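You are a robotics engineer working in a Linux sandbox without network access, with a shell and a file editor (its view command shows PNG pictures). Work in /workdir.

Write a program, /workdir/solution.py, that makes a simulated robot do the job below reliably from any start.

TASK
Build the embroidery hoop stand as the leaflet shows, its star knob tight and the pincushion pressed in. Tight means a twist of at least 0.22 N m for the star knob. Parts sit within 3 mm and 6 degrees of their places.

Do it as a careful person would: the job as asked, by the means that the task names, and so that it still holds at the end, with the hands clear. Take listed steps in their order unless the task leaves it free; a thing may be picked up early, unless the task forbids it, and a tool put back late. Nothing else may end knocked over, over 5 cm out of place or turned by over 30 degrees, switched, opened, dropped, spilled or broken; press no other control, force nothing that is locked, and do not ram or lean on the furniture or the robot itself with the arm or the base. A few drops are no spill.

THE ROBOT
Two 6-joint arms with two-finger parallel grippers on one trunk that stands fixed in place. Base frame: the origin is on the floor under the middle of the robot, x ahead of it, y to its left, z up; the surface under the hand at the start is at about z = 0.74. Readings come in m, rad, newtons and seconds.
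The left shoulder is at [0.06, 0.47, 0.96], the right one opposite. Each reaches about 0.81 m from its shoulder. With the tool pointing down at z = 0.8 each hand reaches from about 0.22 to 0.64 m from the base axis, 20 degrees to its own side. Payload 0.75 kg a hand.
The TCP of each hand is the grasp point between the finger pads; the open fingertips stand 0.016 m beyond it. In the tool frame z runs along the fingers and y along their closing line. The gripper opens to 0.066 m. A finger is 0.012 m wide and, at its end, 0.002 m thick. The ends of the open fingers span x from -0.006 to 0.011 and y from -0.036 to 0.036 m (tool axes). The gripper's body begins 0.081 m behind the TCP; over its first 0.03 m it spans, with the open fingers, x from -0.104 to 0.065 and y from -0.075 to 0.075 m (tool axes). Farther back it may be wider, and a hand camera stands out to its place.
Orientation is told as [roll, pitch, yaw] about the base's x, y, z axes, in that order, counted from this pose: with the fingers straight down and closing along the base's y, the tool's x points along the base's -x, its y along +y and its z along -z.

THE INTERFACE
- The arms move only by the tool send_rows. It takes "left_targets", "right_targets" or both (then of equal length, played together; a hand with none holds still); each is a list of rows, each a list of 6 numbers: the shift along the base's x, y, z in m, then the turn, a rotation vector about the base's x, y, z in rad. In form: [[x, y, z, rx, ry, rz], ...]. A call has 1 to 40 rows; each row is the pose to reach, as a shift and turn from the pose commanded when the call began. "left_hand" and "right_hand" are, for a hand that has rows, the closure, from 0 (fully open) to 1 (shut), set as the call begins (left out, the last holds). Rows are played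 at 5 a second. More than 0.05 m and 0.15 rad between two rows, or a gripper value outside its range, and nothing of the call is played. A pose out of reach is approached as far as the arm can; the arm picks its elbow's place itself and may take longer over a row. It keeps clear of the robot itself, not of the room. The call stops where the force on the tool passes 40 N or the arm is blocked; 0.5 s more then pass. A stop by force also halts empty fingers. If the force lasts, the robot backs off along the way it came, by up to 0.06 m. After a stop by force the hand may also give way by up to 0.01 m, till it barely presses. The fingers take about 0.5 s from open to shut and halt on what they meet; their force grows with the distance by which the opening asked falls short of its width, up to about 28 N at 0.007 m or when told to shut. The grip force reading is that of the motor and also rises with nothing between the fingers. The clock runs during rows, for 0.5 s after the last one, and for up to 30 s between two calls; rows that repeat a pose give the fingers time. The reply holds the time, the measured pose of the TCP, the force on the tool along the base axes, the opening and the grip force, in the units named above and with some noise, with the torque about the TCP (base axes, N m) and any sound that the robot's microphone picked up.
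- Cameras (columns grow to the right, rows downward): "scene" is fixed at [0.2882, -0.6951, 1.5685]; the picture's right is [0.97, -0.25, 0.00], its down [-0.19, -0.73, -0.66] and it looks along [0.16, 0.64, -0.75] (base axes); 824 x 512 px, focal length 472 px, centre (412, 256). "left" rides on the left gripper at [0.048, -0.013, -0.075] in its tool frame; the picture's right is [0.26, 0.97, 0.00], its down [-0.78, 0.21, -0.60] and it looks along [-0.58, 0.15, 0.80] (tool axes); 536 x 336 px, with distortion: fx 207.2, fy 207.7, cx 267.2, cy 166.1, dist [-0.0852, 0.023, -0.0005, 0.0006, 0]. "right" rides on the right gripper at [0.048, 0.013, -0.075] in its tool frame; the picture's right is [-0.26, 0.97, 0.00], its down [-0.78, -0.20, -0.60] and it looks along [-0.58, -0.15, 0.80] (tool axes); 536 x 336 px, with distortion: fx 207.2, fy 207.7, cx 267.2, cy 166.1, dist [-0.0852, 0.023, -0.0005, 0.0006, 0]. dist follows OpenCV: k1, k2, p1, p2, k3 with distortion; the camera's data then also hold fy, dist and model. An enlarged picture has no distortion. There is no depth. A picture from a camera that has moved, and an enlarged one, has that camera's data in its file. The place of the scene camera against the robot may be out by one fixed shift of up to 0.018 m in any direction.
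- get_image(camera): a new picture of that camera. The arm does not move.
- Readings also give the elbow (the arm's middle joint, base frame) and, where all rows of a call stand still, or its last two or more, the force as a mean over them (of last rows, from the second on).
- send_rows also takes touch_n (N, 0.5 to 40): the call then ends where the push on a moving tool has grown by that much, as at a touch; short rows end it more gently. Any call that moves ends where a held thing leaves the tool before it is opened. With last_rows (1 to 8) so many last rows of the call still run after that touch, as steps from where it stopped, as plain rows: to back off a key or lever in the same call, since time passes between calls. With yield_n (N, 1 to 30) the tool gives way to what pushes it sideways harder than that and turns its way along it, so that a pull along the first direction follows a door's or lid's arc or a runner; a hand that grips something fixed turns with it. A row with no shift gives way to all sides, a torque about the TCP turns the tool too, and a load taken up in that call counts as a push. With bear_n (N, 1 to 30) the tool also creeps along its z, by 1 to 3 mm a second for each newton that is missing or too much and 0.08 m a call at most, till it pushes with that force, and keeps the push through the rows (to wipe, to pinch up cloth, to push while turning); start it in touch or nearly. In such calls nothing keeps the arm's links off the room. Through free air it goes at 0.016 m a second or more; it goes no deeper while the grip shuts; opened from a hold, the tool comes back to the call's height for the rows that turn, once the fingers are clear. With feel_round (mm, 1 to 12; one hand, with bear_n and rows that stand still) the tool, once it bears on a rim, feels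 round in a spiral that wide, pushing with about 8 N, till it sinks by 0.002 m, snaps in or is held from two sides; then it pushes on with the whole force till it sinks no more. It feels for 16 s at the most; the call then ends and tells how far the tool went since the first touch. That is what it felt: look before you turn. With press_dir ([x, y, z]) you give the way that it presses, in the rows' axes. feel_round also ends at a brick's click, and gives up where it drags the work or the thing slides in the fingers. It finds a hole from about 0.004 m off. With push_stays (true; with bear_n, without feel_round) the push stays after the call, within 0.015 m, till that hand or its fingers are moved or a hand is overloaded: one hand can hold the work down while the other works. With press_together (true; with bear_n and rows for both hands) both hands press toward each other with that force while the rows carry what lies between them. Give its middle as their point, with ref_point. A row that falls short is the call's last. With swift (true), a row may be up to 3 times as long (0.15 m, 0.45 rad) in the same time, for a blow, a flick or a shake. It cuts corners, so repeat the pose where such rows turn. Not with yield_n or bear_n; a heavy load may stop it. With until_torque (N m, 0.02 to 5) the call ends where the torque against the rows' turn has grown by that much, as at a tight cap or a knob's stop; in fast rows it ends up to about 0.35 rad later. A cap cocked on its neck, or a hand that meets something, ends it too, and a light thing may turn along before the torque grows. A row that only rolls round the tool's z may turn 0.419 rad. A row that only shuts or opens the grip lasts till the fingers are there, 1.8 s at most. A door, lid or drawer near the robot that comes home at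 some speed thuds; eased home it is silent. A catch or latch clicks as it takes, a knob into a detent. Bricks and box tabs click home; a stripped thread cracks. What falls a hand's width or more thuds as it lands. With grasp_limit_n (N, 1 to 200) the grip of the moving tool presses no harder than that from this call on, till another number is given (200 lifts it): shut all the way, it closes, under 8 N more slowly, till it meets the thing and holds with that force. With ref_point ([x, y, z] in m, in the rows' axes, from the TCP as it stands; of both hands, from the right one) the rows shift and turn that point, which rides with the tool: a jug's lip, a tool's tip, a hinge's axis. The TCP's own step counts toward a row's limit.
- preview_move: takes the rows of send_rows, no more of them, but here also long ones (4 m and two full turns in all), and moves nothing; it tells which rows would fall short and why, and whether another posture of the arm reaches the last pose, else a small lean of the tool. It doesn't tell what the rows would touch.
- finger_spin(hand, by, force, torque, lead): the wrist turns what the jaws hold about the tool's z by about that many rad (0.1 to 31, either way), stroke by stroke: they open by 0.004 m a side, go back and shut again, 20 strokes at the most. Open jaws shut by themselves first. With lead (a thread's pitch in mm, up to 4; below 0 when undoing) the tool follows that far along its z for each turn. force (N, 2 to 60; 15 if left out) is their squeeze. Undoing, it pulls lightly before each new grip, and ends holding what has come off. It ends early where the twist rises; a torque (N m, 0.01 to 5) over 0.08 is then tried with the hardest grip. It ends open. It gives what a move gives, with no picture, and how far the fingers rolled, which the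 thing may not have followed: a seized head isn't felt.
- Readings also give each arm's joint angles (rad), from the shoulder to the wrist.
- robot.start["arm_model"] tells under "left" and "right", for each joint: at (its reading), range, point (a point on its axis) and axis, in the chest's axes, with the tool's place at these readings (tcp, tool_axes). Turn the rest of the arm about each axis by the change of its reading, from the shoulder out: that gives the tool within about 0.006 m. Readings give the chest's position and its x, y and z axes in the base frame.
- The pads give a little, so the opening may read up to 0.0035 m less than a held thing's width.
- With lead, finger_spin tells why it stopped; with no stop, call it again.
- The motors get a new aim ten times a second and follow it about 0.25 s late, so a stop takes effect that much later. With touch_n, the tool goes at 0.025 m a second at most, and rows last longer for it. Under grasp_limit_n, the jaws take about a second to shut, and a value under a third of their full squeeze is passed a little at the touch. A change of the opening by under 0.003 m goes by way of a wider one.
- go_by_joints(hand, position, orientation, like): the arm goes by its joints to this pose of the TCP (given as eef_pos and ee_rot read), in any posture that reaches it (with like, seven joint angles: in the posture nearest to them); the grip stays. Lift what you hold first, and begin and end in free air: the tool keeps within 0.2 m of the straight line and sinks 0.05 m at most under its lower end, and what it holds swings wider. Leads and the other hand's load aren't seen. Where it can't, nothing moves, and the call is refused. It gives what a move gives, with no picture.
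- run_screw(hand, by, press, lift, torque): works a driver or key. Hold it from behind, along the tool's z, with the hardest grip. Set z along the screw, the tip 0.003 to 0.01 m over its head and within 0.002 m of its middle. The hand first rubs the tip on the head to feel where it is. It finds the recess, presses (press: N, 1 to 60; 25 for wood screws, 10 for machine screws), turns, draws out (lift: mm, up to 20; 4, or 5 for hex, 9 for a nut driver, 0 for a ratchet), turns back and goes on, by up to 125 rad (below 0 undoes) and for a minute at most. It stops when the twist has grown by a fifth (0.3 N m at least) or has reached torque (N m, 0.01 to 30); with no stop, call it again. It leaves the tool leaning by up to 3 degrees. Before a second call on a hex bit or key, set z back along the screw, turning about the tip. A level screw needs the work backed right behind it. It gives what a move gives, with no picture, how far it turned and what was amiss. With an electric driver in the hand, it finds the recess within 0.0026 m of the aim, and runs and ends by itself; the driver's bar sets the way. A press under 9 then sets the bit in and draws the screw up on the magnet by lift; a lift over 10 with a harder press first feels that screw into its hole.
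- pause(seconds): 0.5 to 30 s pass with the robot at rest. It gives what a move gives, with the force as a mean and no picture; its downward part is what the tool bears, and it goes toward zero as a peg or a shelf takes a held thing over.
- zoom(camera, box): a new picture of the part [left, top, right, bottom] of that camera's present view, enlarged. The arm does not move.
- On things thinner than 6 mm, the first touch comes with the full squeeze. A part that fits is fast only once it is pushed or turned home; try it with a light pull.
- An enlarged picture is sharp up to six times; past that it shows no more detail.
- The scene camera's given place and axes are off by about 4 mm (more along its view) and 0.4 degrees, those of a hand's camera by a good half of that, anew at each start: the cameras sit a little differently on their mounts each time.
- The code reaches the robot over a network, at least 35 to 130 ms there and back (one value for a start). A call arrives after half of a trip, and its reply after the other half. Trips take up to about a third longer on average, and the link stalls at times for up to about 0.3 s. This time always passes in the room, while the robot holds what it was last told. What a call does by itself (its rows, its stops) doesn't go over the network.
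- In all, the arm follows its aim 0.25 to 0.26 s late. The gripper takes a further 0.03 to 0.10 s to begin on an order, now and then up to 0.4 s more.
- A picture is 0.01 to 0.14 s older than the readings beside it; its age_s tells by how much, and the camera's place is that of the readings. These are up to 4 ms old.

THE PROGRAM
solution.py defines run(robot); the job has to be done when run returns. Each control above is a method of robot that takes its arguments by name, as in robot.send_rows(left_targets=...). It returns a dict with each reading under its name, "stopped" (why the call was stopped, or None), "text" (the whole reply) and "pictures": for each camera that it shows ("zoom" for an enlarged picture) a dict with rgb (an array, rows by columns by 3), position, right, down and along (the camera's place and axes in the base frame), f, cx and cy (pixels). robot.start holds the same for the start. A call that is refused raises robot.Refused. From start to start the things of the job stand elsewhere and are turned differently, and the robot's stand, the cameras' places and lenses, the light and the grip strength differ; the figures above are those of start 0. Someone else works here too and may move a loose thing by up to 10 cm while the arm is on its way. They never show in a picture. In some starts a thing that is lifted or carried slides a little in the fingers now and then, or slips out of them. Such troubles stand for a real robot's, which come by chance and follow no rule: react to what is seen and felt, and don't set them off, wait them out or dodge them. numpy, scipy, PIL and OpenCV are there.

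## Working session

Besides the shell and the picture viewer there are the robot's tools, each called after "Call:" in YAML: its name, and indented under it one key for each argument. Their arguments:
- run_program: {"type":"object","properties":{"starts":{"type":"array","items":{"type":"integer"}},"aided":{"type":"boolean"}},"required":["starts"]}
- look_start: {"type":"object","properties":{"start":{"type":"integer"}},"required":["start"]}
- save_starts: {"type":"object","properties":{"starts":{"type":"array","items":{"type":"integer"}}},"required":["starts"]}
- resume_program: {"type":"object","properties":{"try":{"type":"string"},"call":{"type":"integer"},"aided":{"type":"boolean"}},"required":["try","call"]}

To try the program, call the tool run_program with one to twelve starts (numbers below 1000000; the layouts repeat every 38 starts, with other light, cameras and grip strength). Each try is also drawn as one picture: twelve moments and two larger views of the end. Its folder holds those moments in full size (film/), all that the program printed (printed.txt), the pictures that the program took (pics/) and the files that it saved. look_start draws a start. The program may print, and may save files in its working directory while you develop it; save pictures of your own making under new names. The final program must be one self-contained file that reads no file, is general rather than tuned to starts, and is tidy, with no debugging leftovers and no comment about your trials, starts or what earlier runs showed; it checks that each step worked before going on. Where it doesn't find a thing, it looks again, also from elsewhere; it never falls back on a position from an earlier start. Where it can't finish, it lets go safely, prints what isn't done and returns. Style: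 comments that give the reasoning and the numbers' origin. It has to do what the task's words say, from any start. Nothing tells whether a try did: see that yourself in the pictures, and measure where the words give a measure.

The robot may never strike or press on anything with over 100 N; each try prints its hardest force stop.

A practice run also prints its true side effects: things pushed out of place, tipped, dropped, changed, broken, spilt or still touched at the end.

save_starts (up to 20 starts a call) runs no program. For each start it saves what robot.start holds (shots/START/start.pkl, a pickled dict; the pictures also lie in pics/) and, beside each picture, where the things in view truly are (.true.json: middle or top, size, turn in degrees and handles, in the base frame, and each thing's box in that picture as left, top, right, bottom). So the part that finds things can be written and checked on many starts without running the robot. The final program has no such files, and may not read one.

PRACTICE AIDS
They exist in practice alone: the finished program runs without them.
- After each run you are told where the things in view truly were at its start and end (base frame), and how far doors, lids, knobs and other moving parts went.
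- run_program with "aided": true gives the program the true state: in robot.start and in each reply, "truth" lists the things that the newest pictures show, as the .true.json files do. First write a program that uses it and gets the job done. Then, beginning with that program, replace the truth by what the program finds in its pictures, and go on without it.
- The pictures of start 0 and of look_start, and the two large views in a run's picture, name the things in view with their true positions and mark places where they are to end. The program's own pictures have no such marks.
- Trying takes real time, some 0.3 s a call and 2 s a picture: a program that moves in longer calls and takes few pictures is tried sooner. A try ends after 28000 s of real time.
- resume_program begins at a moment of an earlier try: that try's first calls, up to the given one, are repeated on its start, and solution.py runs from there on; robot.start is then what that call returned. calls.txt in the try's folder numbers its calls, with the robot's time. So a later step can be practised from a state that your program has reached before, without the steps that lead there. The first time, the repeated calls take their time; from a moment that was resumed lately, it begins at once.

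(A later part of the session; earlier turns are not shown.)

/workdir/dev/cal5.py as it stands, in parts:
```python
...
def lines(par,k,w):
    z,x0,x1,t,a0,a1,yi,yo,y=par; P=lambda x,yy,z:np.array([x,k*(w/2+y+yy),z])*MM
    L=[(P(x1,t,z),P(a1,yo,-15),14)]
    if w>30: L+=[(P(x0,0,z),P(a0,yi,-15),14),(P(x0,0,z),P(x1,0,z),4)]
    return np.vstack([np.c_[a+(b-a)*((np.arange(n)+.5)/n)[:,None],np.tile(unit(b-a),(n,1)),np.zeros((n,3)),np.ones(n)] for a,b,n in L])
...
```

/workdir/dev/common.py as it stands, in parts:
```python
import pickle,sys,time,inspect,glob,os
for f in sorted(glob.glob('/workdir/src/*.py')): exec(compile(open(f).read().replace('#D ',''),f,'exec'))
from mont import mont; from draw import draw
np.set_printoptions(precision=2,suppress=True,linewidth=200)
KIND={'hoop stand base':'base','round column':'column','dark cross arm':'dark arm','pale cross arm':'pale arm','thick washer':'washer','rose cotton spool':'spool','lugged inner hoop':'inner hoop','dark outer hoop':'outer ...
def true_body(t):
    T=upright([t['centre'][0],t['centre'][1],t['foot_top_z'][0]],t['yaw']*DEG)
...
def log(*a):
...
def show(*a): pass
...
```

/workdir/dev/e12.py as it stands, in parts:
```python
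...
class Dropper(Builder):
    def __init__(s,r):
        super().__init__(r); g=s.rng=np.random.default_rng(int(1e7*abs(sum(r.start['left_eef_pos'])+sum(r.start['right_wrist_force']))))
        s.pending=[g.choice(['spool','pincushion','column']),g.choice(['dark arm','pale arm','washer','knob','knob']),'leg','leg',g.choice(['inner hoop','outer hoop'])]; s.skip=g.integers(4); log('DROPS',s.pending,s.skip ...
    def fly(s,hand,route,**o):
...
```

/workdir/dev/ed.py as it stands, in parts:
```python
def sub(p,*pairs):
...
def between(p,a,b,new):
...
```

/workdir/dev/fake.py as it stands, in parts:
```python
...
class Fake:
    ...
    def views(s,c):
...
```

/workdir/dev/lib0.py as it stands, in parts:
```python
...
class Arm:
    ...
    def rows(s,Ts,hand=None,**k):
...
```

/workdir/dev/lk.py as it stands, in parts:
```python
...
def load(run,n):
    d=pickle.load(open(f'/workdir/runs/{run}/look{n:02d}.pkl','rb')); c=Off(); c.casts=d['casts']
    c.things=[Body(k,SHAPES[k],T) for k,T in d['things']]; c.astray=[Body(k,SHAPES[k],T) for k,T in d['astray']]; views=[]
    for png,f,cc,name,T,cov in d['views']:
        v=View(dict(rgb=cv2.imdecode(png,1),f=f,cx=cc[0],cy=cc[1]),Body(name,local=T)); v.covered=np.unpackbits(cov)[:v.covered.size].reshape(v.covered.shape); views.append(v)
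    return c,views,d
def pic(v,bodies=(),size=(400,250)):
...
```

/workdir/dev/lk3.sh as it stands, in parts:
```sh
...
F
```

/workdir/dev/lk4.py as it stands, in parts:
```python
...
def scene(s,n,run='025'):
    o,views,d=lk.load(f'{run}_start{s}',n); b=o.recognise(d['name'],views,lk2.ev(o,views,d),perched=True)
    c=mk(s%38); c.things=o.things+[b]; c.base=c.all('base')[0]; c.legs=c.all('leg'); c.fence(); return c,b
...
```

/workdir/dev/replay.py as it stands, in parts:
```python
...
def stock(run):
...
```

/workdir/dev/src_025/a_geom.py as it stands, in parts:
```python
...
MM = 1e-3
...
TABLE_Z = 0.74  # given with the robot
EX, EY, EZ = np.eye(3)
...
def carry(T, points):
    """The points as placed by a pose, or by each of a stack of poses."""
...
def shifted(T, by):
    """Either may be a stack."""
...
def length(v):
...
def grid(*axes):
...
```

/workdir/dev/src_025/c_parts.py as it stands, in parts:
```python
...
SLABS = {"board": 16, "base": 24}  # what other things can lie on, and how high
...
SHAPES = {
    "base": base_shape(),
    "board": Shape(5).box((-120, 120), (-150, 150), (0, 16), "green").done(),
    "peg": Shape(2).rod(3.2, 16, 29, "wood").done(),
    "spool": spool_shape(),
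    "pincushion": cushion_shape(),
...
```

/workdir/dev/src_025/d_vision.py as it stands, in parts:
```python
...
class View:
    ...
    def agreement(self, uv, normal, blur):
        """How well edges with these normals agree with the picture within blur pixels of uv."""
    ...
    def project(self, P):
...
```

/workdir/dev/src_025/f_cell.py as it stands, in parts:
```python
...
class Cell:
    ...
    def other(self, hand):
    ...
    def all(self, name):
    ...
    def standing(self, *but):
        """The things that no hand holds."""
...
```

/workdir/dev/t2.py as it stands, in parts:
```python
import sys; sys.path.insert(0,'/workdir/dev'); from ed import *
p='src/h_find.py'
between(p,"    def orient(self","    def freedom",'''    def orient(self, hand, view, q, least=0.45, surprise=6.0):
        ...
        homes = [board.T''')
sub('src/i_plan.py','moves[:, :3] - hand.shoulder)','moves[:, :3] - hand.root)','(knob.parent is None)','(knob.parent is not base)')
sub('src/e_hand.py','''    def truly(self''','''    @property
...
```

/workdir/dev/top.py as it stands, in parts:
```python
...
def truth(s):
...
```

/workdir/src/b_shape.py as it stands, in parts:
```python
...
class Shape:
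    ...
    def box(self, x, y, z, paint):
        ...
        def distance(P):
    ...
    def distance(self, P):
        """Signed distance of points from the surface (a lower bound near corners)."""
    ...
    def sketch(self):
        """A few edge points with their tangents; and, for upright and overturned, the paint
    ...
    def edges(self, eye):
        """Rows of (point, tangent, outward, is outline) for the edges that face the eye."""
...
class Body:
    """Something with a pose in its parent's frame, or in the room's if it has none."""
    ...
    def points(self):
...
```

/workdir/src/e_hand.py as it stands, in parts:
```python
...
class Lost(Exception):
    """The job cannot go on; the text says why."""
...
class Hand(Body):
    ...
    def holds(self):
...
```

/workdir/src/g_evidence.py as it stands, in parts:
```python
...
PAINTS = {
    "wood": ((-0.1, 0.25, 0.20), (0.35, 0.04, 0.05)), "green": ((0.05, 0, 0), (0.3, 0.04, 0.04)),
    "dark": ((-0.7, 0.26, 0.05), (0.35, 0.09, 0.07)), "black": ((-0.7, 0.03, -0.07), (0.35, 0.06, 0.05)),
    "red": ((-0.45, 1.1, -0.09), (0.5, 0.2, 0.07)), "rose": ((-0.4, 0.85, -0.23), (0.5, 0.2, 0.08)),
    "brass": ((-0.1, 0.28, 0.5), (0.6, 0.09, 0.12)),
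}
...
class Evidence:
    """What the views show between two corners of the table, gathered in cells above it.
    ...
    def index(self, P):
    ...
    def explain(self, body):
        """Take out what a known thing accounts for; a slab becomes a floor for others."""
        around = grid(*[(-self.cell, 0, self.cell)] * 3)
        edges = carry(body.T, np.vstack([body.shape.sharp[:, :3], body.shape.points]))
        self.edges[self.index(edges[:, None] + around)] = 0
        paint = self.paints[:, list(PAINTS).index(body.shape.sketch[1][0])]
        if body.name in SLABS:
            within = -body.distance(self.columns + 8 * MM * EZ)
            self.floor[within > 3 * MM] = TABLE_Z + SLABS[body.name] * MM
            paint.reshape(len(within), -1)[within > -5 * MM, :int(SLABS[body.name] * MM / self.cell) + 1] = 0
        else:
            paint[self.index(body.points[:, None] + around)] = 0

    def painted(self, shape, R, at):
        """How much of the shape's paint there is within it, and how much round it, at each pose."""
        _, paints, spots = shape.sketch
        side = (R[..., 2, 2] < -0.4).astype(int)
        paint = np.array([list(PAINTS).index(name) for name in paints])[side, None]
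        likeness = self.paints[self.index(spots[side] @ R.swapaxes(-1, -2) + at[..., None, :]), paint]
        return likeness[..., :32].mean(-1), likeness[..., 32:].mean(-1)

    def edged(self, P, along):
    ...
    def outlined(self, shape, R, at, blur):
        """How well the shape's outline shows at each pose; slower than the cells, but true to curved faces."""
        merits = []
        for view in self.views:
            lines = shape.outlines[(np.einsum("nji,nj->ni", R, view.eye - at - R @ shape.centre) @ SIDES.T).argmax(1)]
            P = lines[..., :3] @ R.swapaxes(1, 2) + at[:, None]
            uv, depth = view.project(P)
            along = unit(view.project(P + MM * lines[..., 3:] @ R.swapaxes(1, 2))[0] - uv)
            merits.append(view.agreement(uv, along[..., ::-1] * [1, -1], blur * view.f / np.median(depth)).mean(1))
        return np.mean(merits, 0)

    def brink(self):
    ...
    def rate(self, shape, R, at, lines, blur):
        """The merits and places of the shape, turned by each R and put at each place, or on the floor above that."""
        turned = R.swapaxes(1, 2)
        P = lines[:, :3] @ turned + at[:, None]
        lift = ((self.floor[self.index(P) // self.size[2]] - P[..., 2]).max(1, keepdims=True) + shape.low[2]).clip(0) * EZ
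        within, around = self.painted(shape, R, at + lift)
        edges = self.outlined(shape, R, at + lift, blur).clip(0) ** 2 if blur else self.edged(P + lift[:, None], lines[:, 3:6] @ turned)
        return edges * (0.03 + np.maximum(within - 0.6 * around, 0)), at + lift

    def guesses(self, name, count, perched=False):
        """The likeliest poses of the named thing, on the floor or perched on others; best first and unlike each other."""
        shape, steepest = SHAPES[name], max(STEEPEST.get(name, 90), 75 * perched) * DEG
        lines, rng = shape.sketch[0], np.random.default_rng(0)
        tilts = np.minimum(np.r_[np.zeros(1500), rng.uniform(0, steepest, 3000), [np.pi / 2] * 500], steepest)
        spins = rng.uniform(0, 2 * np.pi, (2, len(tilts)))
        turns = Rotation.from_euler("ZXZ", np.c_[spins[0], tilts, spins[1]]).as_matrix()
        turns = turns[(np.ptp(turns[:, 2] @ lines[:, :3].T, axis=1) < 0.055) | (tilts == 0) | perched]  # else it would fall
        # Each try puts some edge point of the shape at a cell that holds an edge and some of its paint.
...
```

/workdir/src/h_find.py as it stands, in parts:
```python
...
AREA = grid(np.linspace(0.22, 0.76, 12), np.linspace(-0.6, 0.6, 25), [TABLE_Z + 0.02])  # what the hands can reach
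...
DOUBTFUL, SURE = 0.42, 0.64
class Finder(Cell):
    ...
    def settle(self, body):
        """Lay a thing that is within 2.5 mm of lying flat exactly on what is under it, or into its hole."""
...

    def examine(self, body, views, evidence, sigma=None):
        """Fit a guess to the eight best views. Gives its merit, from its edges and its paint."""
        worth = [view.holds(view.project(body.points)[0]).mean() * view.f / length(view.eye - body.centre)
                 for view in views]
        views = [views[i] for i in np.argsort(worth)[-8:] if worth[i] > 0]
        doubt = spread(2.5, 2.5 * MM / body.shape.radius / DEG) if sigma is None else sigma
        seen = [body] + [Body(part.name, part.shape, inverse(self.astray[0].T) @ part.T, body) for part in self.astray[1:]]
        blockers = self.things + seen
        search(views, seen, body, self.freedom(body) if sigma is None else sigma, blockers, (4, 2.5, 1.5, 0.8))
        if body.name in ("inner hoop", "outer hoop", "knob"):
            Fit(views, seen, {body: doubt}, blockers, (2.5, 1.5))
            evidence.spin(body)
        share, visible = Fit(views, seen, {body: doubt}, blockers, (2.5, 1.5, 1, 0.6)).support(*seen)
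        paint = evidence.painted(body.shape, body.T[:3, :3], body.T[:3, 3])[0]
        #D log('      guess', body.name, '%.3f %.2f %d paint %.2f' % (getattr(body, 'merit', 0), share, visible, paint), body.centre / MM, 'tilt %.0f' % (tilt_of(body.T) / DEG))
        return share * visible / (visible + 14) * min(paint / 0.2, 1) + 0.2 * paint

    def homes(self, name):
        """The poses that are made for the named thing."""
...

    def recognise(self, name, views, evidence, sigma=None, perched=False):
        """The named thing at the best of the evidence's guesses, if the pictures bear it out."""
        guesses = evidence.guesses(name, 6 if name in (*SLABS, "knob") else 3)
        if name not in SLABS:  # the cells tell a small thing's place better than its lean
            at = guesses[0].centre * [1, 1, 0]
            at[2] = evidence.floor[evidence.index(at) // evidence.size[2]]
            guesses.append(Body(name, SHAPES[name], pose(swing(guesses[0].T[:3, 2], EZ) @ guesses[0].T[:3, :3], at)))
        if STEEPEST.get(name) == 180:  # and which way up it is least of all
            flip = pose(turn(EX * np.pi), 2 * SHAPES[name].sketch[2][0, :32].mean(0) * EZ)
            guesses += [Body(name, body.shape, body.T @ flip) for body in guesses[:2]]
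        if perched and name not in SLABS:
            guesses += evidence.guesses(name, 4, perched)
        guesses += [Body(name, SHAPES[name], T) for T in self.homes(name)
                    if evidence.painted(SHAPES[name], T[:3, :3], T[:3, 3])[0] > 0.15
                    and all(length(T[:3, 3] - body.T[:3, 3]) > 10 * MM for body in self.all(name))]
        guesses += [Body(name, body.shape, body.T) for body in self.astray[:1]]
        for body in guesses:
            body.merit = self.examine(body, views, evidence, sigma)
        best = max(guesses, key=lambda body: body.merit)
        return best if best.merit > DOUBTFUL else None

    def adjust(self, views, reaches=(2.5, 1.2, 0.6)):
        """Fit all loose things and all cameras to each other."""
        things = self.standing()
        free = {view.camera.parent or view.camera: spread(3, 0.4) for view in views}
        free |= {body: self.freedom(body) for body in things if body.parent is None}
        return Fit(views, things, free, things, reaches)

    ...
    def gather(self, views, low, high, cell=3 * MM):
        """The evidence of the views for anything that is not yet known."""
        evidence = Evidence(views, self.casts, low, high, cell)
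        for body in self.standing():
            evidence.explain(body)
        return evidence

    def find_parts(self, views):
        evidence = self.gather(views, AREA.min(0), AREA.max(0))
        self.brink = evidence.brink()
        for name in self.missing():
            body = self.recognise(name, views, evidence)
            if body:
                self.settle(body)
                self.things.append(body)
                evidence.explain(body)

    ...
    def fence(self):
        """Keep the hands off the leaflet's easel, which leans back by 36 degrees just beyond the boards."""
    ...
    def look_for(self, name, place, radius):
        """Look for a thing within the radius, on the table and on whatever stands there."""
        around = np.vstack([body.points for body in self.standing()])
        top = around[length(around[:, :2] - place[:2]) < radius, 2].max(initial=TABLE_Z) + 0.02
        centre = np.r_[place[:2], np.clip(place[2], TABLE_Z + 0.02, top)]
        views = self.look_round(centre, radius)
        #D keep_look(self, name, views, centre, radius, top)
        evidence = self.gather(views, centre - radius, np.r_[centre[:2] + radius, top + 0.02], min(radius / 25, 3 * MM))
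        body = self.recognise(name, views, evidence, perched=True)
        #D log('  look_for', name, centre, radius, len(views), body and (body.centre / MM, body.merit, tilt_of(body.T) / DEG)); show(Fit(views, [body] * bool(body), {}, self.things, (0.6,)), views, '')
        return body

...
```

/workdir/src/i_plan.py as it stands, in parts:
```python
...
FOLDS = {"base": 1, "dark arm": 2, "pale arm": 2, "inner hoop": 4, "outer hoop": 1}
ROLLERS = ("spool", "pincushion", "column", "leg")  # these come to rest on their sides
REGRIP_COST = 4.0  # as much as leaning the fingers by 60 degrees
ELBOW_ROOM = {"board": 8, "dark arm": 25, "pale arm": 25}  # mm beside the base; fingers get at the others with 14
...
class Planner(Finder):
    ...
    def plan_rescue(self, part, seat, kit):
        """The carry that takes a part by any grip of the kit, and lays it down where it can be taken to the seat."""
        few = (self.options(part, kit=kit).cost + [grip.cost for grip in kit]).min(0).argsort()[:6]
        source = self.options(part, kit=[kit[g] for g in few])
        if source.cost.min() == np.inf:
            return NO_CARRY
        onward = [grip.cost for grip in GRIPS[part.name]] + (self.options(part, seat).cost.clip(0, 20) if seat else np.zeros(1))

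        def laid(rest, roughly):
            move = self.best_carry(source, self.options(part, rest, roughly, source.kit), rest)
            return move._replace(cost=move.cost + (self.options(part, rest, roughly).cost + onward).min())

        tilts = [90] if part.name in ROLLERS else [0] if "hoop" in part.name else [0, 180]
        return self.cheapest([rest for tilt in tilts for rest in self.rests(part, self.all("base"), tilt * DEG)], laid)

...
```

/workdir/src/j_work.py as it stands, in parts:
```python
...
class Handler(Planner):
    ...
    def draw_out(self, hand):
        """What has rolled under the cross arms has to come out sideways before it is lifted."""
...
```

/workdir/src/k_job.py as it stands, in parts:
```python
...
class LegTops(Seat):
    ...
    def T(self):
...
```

```bash
cd /workdir/dev; cat > /tmp/e.py <<'E'
from ed import *
sub('src/i_plan.py','''ROLLERS = ("spool", "pincushion", "column", "leg")  # these come to rest on their sides
''','''ROLLERS = ("spool", "pincushion", "column", "knob", "leg")  # these can rest on their sides
''','''tilts = [90] if part.name in ROLLERS else [0] if "hoop" in part.name else [0, 180]''','''tilts = [90] if part.name == "leg" else [0, 90] if part.name in ROLLERS else [0] if "hoop" in part.name else [0, 180]''')
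sub('dev/e12.py',"s.pending=[g.choice(['spool','pincushion','column']),g.choice(['dark arm','pale arm','washer','knob','knob']),'leg','leg',g.choice(['inner hoop','outer hoop'])]","s.pending=[g.choice(['spool','pincushion','column','dark arm','pale arm','washer','knob','knob']),'leg','inner hoop','outer hoop']")
E
PYTHONPATH=. python /tmp/e.py; cat dry.sh; time sh dry.sh | cut -c1-150 | tail -22; cat rp2.py | head -30; ls -d ../runs/024_*
```

```text
cd /workdir/dev; export OMP_NUM_THREADS=1; (python dry.py 0 1 2 3 4 5 6 7 8 9 > /tmp/a 2>&1 &  python dry.py 10 11 12 13 14 15 16 17 18 19 > /tmp/b 2>&1; wait); cat /tmp/a /tmp/b | sed -E 's/, [a-z ]+ [LR][0-9]+\/[012]\b//g; s/calls [0-9]+ pics [0-9]+//'
0 t=670  cpu 12: slide [-0.07  0.01  0.49] [0.54 0.66], dark a* L10/3, slide [-0.07  0.01  0.49] [0.54 0.66], spin 0.0, spin 0.0, spin 0.0
1 t=691  cpu 11: slide [-0.12  0.01 -0.  ] [0.58 0.55], slide [-0.12  0.01 -0.  ] [0.58 0.55], column R45/4, pale a L80/inf, SHOVE, spin 0.0, spin 0.0
2 t=699  cpu 12: slide [-0.13 -0.02  0.49] [0.65 0.56], column* L0/1, slide [-0.13 -0.02  0.49] [0.65 0.56], knob* L30/3, slide [-0.13 -0.02  0.49] [0
3 t=712  cpu 12: slide [-0.15 -0.    0.  ] [0.53 0.59], pincus L50/10, spin 0.0, spin 0.0, spin 0.0
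4 t=638  cpu 8: slide [-0.09 -0.01  0.  ] [0.68 0.56], dark a L45/3, spin 0.3, spin 0.3, spin 0.3
5 t=675  cpu 9: slide [-0.12  0.02  0.  ] [0.55 0.61], spin 0.0, spin 0.0, spin 0.0
6 t=718  cpu 12: slide [-0.04  0.01  0.24] [0.56 0.67], spin 0.2, spin 0.2, spin 0.2, leg R45/3, outer * R0/6
7 t=708  cpu 16: slide [-0.07 -0.01  0.  ] [0.56 0.64], dark a* L0/4, slide [-0.07 -0.01  0.  ] [0.56 0.64], pincus L50/6, spin 0.2, spin 0.2, spin 0.
8 t=681  cpu 11: slide [ 0.  0. -0.] [0.54 0.68], spool* R10/4, spin 0.0, spin 0.0, spin 0.0, leg R45/3
9 t=656  cpu 10: slide [-0.14  0.08  0.24] [0.56 0.63], spin 0.2, spin 0.2, spin 0.2
10 t=636  cpu 10: slide [-0.09  0.01 -0.49] [0.56 0.61], pincus R45/4, slide [-0.09  0.01 -0.49] [0.56 0.61], pale a L0/3, knob R40/3, spin 0.3, spin 
11 t=784  cpu 15: slide [-0.1   0.01 -0.49] [0.55 0.79], column* R10/4, knob* R10/5, spin 0.0, spin 0.0, spin 0.0, leg L45/3, leg* R10/6, leg R50/3, o
12 t=682  cpu 11: slide [-0.08 -0.02 -0.  ] [0.55 0.57], knob R80/14, spin 0.1, spin 0.1, spin 0.1
13 t=653  cpu 9: slide [-0.09 -0.03  0.  ] [0.56 0.6 ], spin 0.2, spin 0.2, spin 0.2
14 t=764  cpu 19: slide [-0.16 -0.04 -0.24] [0.62 0.57], column* L0/1, slide [-0.16 -0.04 -0.24] [0.62 0.57], washer* L10/2, slide [-0.16 -0.04 -0.24]
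15 t=731  cpu 15: slide [-0.09 -0.    0.  ] [0.55 0.64], pale a* L0/3, slide [-0.09 -0.    0.  ] [0.55 0.64], washer R40/4, spin 0.0, spin 0.0, spin 0
16 t=730  cpu 14: slide [-0.09  0.02  0.  ] [0.56 0.61], washer* L0/2, slide [-0.09  0.02  0.  ] [0.56 0.61], knob* R20/2, slide [-0.09  0.02  0.  ] [
17 t=657  cpu 9: slide [-0.04  0.    0.24] [0.56 0.63], spin 0.2, spin 0.2, spin 0.2
18 t=659  cpu 9: slide [-0.01 -0.04 -0.  ] [0.65 0.56], dark a L40/3, spin 0.2, spin 0.2, spin 0.2
19 t=648  cpu 9: slide [-0.08 -0.    0.  ] [0.56 0.59], spin 0.2, spin 0.2, spin 0.2
from replay import *
import top,common,__main__
def report(c,views):
    tr=[t for t in top.truth(ST) if t['name'] in KIND]; m=(c.all('base')[0].centre-[t for t in tr if KIND[t['name']]=='base'][0]['centre'])*[1,1,0]; out=[]
    for b in c.things:
        t=min([t for t in tr if KIND[t['name']]==b.name],key=lambda t:length(b.centre-m-t['centre'])); e=length(b.centre-m-t['centre'])/MM
        if b.name!='board' and (b.merit<SURE or e>8 or abs(tilt_of(b.T)/DEG-t['tilt'])>4): out.append('%s %.2f e%.0f tilt %.0f/%d'%(b.name,b.merit,e,tilt_of(b.T)/DEG,t['tilt']))
    print(ST,'missing',c.missing(),'; '.join(out),flush=True); raise End
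common.report=report
for run in sys.argv[1:]:
    if run!='-v': ST=int(run.split('start')[1]); stock(run)
../runs/024_start10
../runs/024_start14
../runs/024_start15
../runs/024_start16
../runs/024_start4
../runs/024_start7
../runs/024_start8
../runs/024_start9
real	2m0.267s
user	3m40.989s
sys	0m10.388s
```

```bash
cd /workdir/dev; grep -c "LOST\|rror" /tmp/a /tmp/b; sed -i "s/top.truth(ST)/top.truth(ST%38)/" rp2.py; export OMP_NUM_THREADS=1; time (python rp2.py 024_start{10,14,15,16} 025_start{39,41,43} & python rp2.py 024_start{4,7,8,9} 025_start{49,50,52}; wait) 2>&1 | tail -30
```

```text
/tmp/a:0
/tmp/b:0
4 missing [] 
10 missing [] column 0.45 e281 tilt 75/0
7 missing [] 
14 missing ['column'] spool 0.62 e0 tilt 0/0; dark arm 0.62 e1 tilt 18/18; knob 0.62 e1 tilt 0/0; leg 0.61 e0 tilt 0/0; pale arm 0.69 e2 tilt 45/41; washer 0.56 e0 tilt 0/0
8 missing [] outer hoop 0.73 e9 tilt 0/0; spool 0.53 e0 tilt 0/0; knob 0.58 e1 tilt 0/0; column 0.52 e594 tilt 122/0; leg 0.62 e1 tilt 0/0; leg 0.57 e1 tilt 0/0
15 missing [] 
9 missing [] 
Traceback (most recent call last):
  File "/workdir/dev/rp2.py", line 11, in <module>
    if run!='-v': ST=int(run.split('start')[1]); stock(run)
                                                 ~~~~~^^^^^
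  File "/workdir/dev/replay.py", line 38, in stock
    r=Replay(run); c=C(r); r.hands=c.hands
  File "/workdir/dev/replay.py", line 9, in __init__
    s.dir=f'/workdir/runs/{run}'; s.start=pickle.load(open(f'/workdir/shots/{int(run.split("start")[1])}/start.pkl','rb'))
                                                      ~~~~^^^^^^^^^^^^^^^^^^^^^^^^^^^^^^^^^^^^^^^^^^^^^^^^^^^^^^^^^^^^^^^
FileNotFoundError: [Errno 2] No such file or directory: '/workdir/shots/49/start.pkl'
16 missing [] column 0.42 e578 tilt 83/0
Traceback (most recent call last):
  File "/workdir/dev/rp2.py", line 11, in <module>
    if run!='-v': ST=int(run.split('start')[1]); stock(run)
                                                 ~~~~~^^^^^
  File "/workdir/dev/replay.py", line 38, in stock
    r=Replay(run); c=C(r); r.hands=c.hands
  File "/workdir/dev/replay.py", line 9, in __init__
    s.dir=f'/workdir/runs/{run}'; s.start=pickle.load(open(f'/workdir/shots/{int(run.split("start")[1])}/start.pkl','rb'))
                                                      ~~~~^^^^^^^^^^^^^^^^^^^^^^^^^^^^^^^^^^^^^^^^^^^^^^^^^^^^^^^^^^^^^^^
FileNotFoundError: [Errno 2] No such file or directory: '/workdir/shots/39/start.pkl'
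real	3m33.144s
user	6m44.831s
sys	0m2.275s
```

```bash
cd /workdir/dev; cat > /tmp/e.py <<'E'
from ed import *
sub('src/g_evidence.py','''        merits = []
        for view in self.views:''','''        merit, count = 0, 1
        for view in self.views:''','''            merits.append(view.agreement(uv, along[..., ::-1] * [1, -1], blur * view.f / np.median(depth)).mean(1))
        return np.mean(merits, 0)
''','''            merit += view.agreement(uv, along[..., ::-1] * [1, -1], blur * view.f / np.median(depth)).mean(1)
            count += view.holds(uv[:, ::10]).mean(1)
        return merit / count
''')
between('src/h_find.py','        if perched and name not in SLABS:','    def adjust(','''        guesses += [Body(name, SHAPES[name], T) for T in self.homes(name)
                    if evidence.painted(SHAPES[name], T[:3, :3], T[:3, 3])[0] > 0.15
                    and all(length(T[:3, 3] - body.T[:3, 3]) > 10 * MM for body in self.all(name))]
        guesses += [Body(name, body.shape, body.T) for body in self.astray[:1]]

        def merit(body):
            body.merit = self.examine(body, views, evidence, sigma)
            return body.merit

        best = max(guesses, key=merit)
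        if name not in SLABS and (best.merit < SURE or self.astray):
            best = max([best] + evidence.guesses(name, 4, perched=True), key=merit)
        return best if best.merit > DOUBTFUL else None

''')
sub('src/h_find.py','sigma=None, perched=False):','sigma=None):','self.recognise(name, views, evidence, perched=True)','self.recognise(name, views, evidence)')
E
PYTHONPATH=. python /tmp/e.py; sed -i 's/,perched=True//' lk2.py lk3.py lk4.py; export OMP_NUM_THREADS=1; time (python rp2.py 024_start{10,14} & python rp2.py 024_start{8,16}; wait) 2>&1 | tail -30
```

```text
10 missing [] 
8 missing [] outer hoop 0.73 e9 tilt 0/0; spool 0.54 e1 tilt 0/0; knob 0.58 e1 tilt 0/0; column 0.53 e595 tilt 122/0; leg 0.64 e1 tilt 0/0; leg 0.58 e1 tilt 0/0
16 missing [] 
14 missing [] spool 0.63 e0 tilt 0/0; dark arm 0.62 e1 tilt 18/18; knob 0.62 e1 tilt 0/0; column 0.51 e451 tilt 2/0; leg 0.60 e0 tilt 0/0; pale arm 0.69 e2 tilt 45/41; washer 0.56 e0 tilt 0/0
real	3m12.397s
user	6m1.105s
sys	0m1.705s
```

```bash
cd /workdir/dev; cat > /tmp/x.py <<'E'
from replay import *
import top,common,__main__
def report(c,views):
    tr=[t for t in top.truth(ST%38) if t['name'] in KIND]; m=(c.all('base')[0].centre-[t for t in tr if KIND[t['name']]=='base'][0]['centre'])*[1,1,0]
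    t=true_body([t for t in tr if KIND[t['name']]=='column'][0]); t.local=shifted(t.T,m); f=c.all('column')[0]; c.things.remove(f)
    e=c.gather(views,AREA.min(0),AREA.max(0)); rows=[]
    for b in (t,f):
        print(ST,b.centre*1000,c.examine(b,views,e),b.centre*1000,e.painted(b.shape,b.T[:3,:3],b.T[:3,3]),e.outlined(b.shape,b.T[None,:3,:3],b.T[None,:3,3],.001))
        worth=[v.holds(v.project(b.points)[0]).mean()*v.f/length(v.eye-b.centre) for v in views]; row=[]
        for i in np.argsort(worth)[-8:]:
            v=views[i]; im=(255*(v.rgb/255.)**.7).astype('uint8'); uv,d=v.project(b.centre); k=200/(.12*v.f/d)
            im=cv2.warpAffine(im,np.array([[k,0,100-k*uv[0]],[0,k,100-k*uv[1]]]),(200,200))
            for u,w in (v.project(carry(b.T,b.shape.sharp[::4,:3]))[0]-uv)*k+100: cv2.circle(im,(int(u),int(w)),0,(0,255,0),-1)
            row.append(im)
        rows.append(np.hstack(row))
    cv2.imwrite(f'/tmp/c{ST}.png',np.vstack(rows)[...,::-1]); raise End
common.report=report
for run in sys.argv[1:]:
    if run!='-v': ST=int(run.split('start')[1]); stock(run)
E
export OMP_NUM_THREADS=1 PYTHONPATH=.:$PYTHONPATH; python /tmp/x.py 024_start8 & python /tmp/x.py 024_start14; wait; python -c "
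import cv2,numpy as np
cv2.imwrite('/workdir/pics/a.png',np.vstack([cv2.imread(f'/tmp/c{s}.png') for s in (8,14)]))"
```

```text
8 [ 386.97 -124.64  758.  ] 0.7797321425136279 [ 386.54 -125.16  757.8 ] (np.float32(0.3651462), np.float32(0.30385357)) [0.59]
8 [475.38 463.63 766.25] 0.4906782636034811 [475.95 463.15 765.42] (np.float32(0.46489906), np.float32(0.28322706)) [0.34]
14 [350.02  85.69 758.  ] 0.5860450178790096 [349.51  86.15 758.26] (np.float32(0.15222201), np.float32(0.14881311)) [0.75]
14 [ 734.99 -147.89  789.29] 0.5208092863775751 [ 735.53 -147.29  788.73] (np.float32(0.2365509), np.float32(0.17280579)) [0.57]
```

View /workdir/pics/a.png

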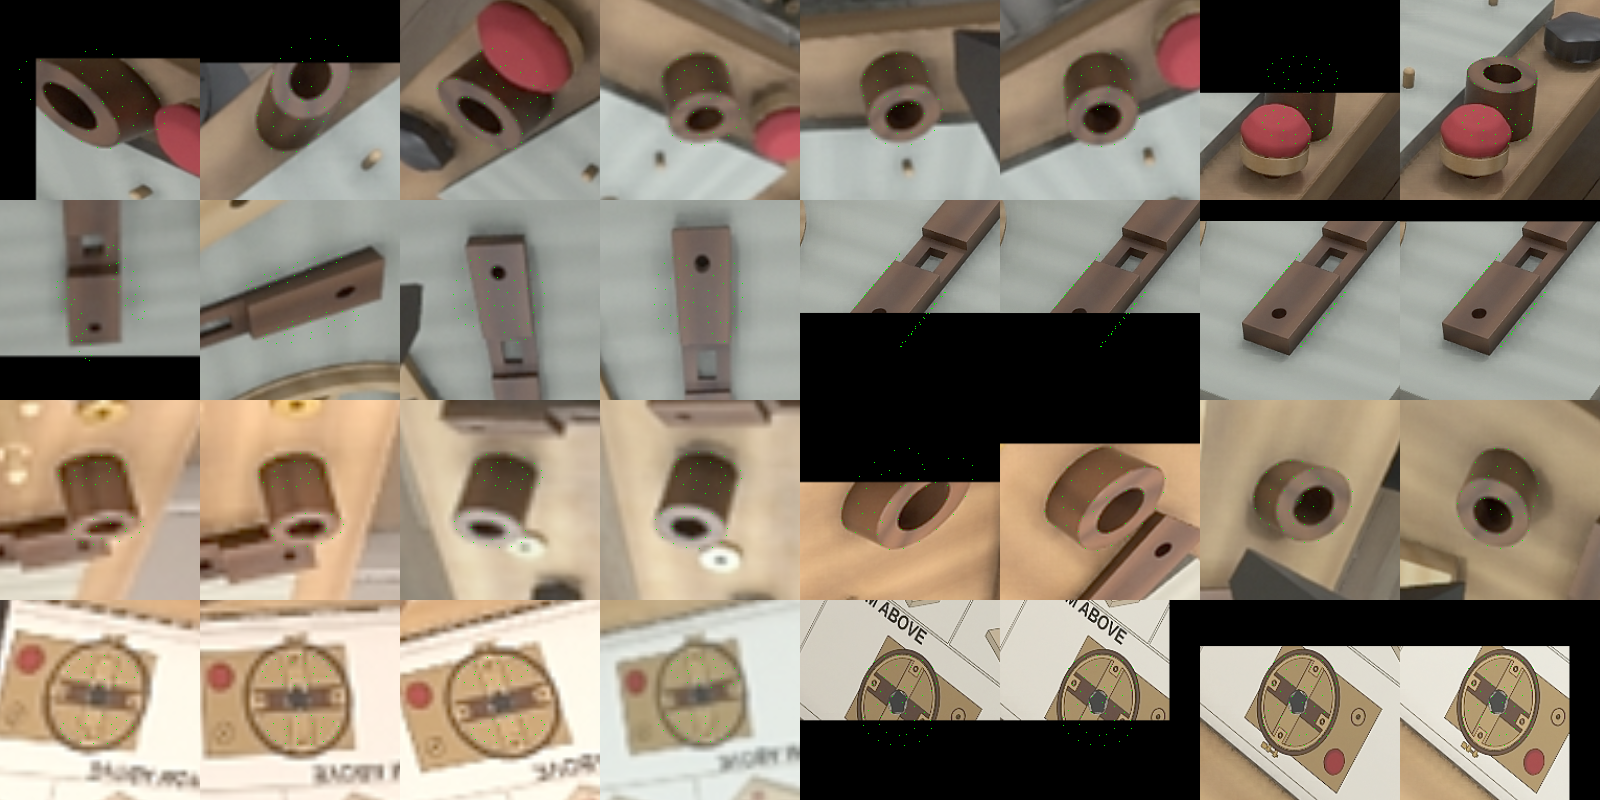

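```bash
cd /workdir/dev; cat > /tmp/e.py <<'E'
from ed import *
between('src/g_evidence.py','''        paint = self.paints[:, list(PAINTS).index(body.shape.sketch[1][0])]
        if body.name''','    def painted','''        box = grid(*[np.arange(a - self.cell, b + self.cell, self.cell) for a, b in zip(edges.min(0), edges.max(0))])
        self.paints[self.index(box[body.distance(box) < self.cell / 2]), list(PAINTS).index(body.shape.sketch[1][0])] = 0
        if body.name in SLABS:
            self.floor[body.distance(self.columns + 8 * MM * EZ) < -3 * MM] = TABLE_Z + SLABS[body.name] * MM

''')
between('src/g_evidence.py','        edges = self.outlined(','    def guesses','''        if blur:
            return self.outlined(shape, R, at + lift, blur).clip(0) ** 2 * (0.05 + within - 0.3 * around).clip(0.03), at + lift
        return self.edged(P + lift[:, None], lines[:, 3:6] @ turned) * (0.03 + np.maximum(within - 0.6 * around, 0)), at + lift

''')
sub('src/g_evidence.py','''or on the floor above that."""''','''or on the floor above that.

        With a blur, its outline in the pictures counts; else its lines in the cells.
        """''')
sub('src/h_find.py','''        return share * visible / (visible + 14)''','''        core = carry(body.T, body.shape.sketch[2][0, :32])
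        if any((other.distance(core) < -1.5 * MM).mean() > 0.2 for other in self.standing() if other.name not in SLABS) \\
                or any(easel.distance(core).max() < -10 * MM for easel in self.no_go):  # the leaflet shows look-alikes
            return 0.0
        return share * visible / (visible + 14)''','''        evidence = Evidence(views, self.casts, low, high, cell)
''','''        short_of_easel = np.clip(self.no_go[0].points[:, 0].min() + 30 * MM, low[0] + 0.05, high[0])
        evidence = Evidence(views, self.casts, low, np.r_[short_of_easel, high[1:]], cell)
''')
sub('dev/lk.py','    return c,views,d','    c.fence(); return c,views,d')
E
PYTHONPATH=. python /tmp/e.py; export OMP_NUM_THREADS=1; time (python rp2.py 024_start{10,14,4} & python rp2.py 024_start{8,16,7}; wait) 2>&1 | tail -30
```

```text
10 missing [] 
8 missing ['column'] outer hoop 0.75 e9 tilt 0/0; spool 0.54 e1 tilt 0/0; knob 0.53 e1 tilt 0/0; leg 0.60 e1 tilt 0/0; leg 0.54 e1 tilt 0/0
14 missing [] spool 0.56 e1 tilt 1/0; column 0.57 e0 tilt 0/0; leg 0.63 e0 tilt 0/0; pale arm 0.72 e1 tilt 46/41
16 missing [] column 0.63 e1 tilt 0/0
4 missing [] 
7 missing [] 
real	3m13.111s
user	5m59.758s
sys	0m1.582s
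```

```bash
cd /workdir/dev; time sh lk3.sh | grep -v " \([0-9]*\)/\1 "
```

```text
leg upright close 6/8 merit 0.72 54:14 z848(FALSE 133 0.45) 54:14 z849(FALSE 128 0.49)
leg upright wide 19/25 merit 0.71 50:7 z849 54:1 z791(FALSE 296 0.50) 39:1 z791 50:7 z849 50:8 z849(FALSE 365 0.44) 54:1 z791(FALSE 360 0.45)
total 146 154 false 5 time 2.7
real	3m32.336s
user	6m53.043s
sys	0m2.543s
```

```bash
cd /workdir/dev; cat > /tmp/e.py <<'E'
from ed import *
between('src/h_find.py','''            if body is None:
                continue''','    def find_again','''            finds += [body] if body else []
            # A thing that shows poorly is only taken if the other looks turn up nothing better.
            if body and body.merit > (DOUBTFUL + SURE) / 2:
                break
        if not finds:
            raise Lost(f"the {name} is nowhere to be seen")
        body = max(finds, key=lambda find: find.merit)
        self.settle(body)
        return body

''')
E
PYTHONPATH=. python /tmp/e.py
cd ..; sh dev/build.sh e12.py; python -c "import solution"
```

```text
02:50:34
```

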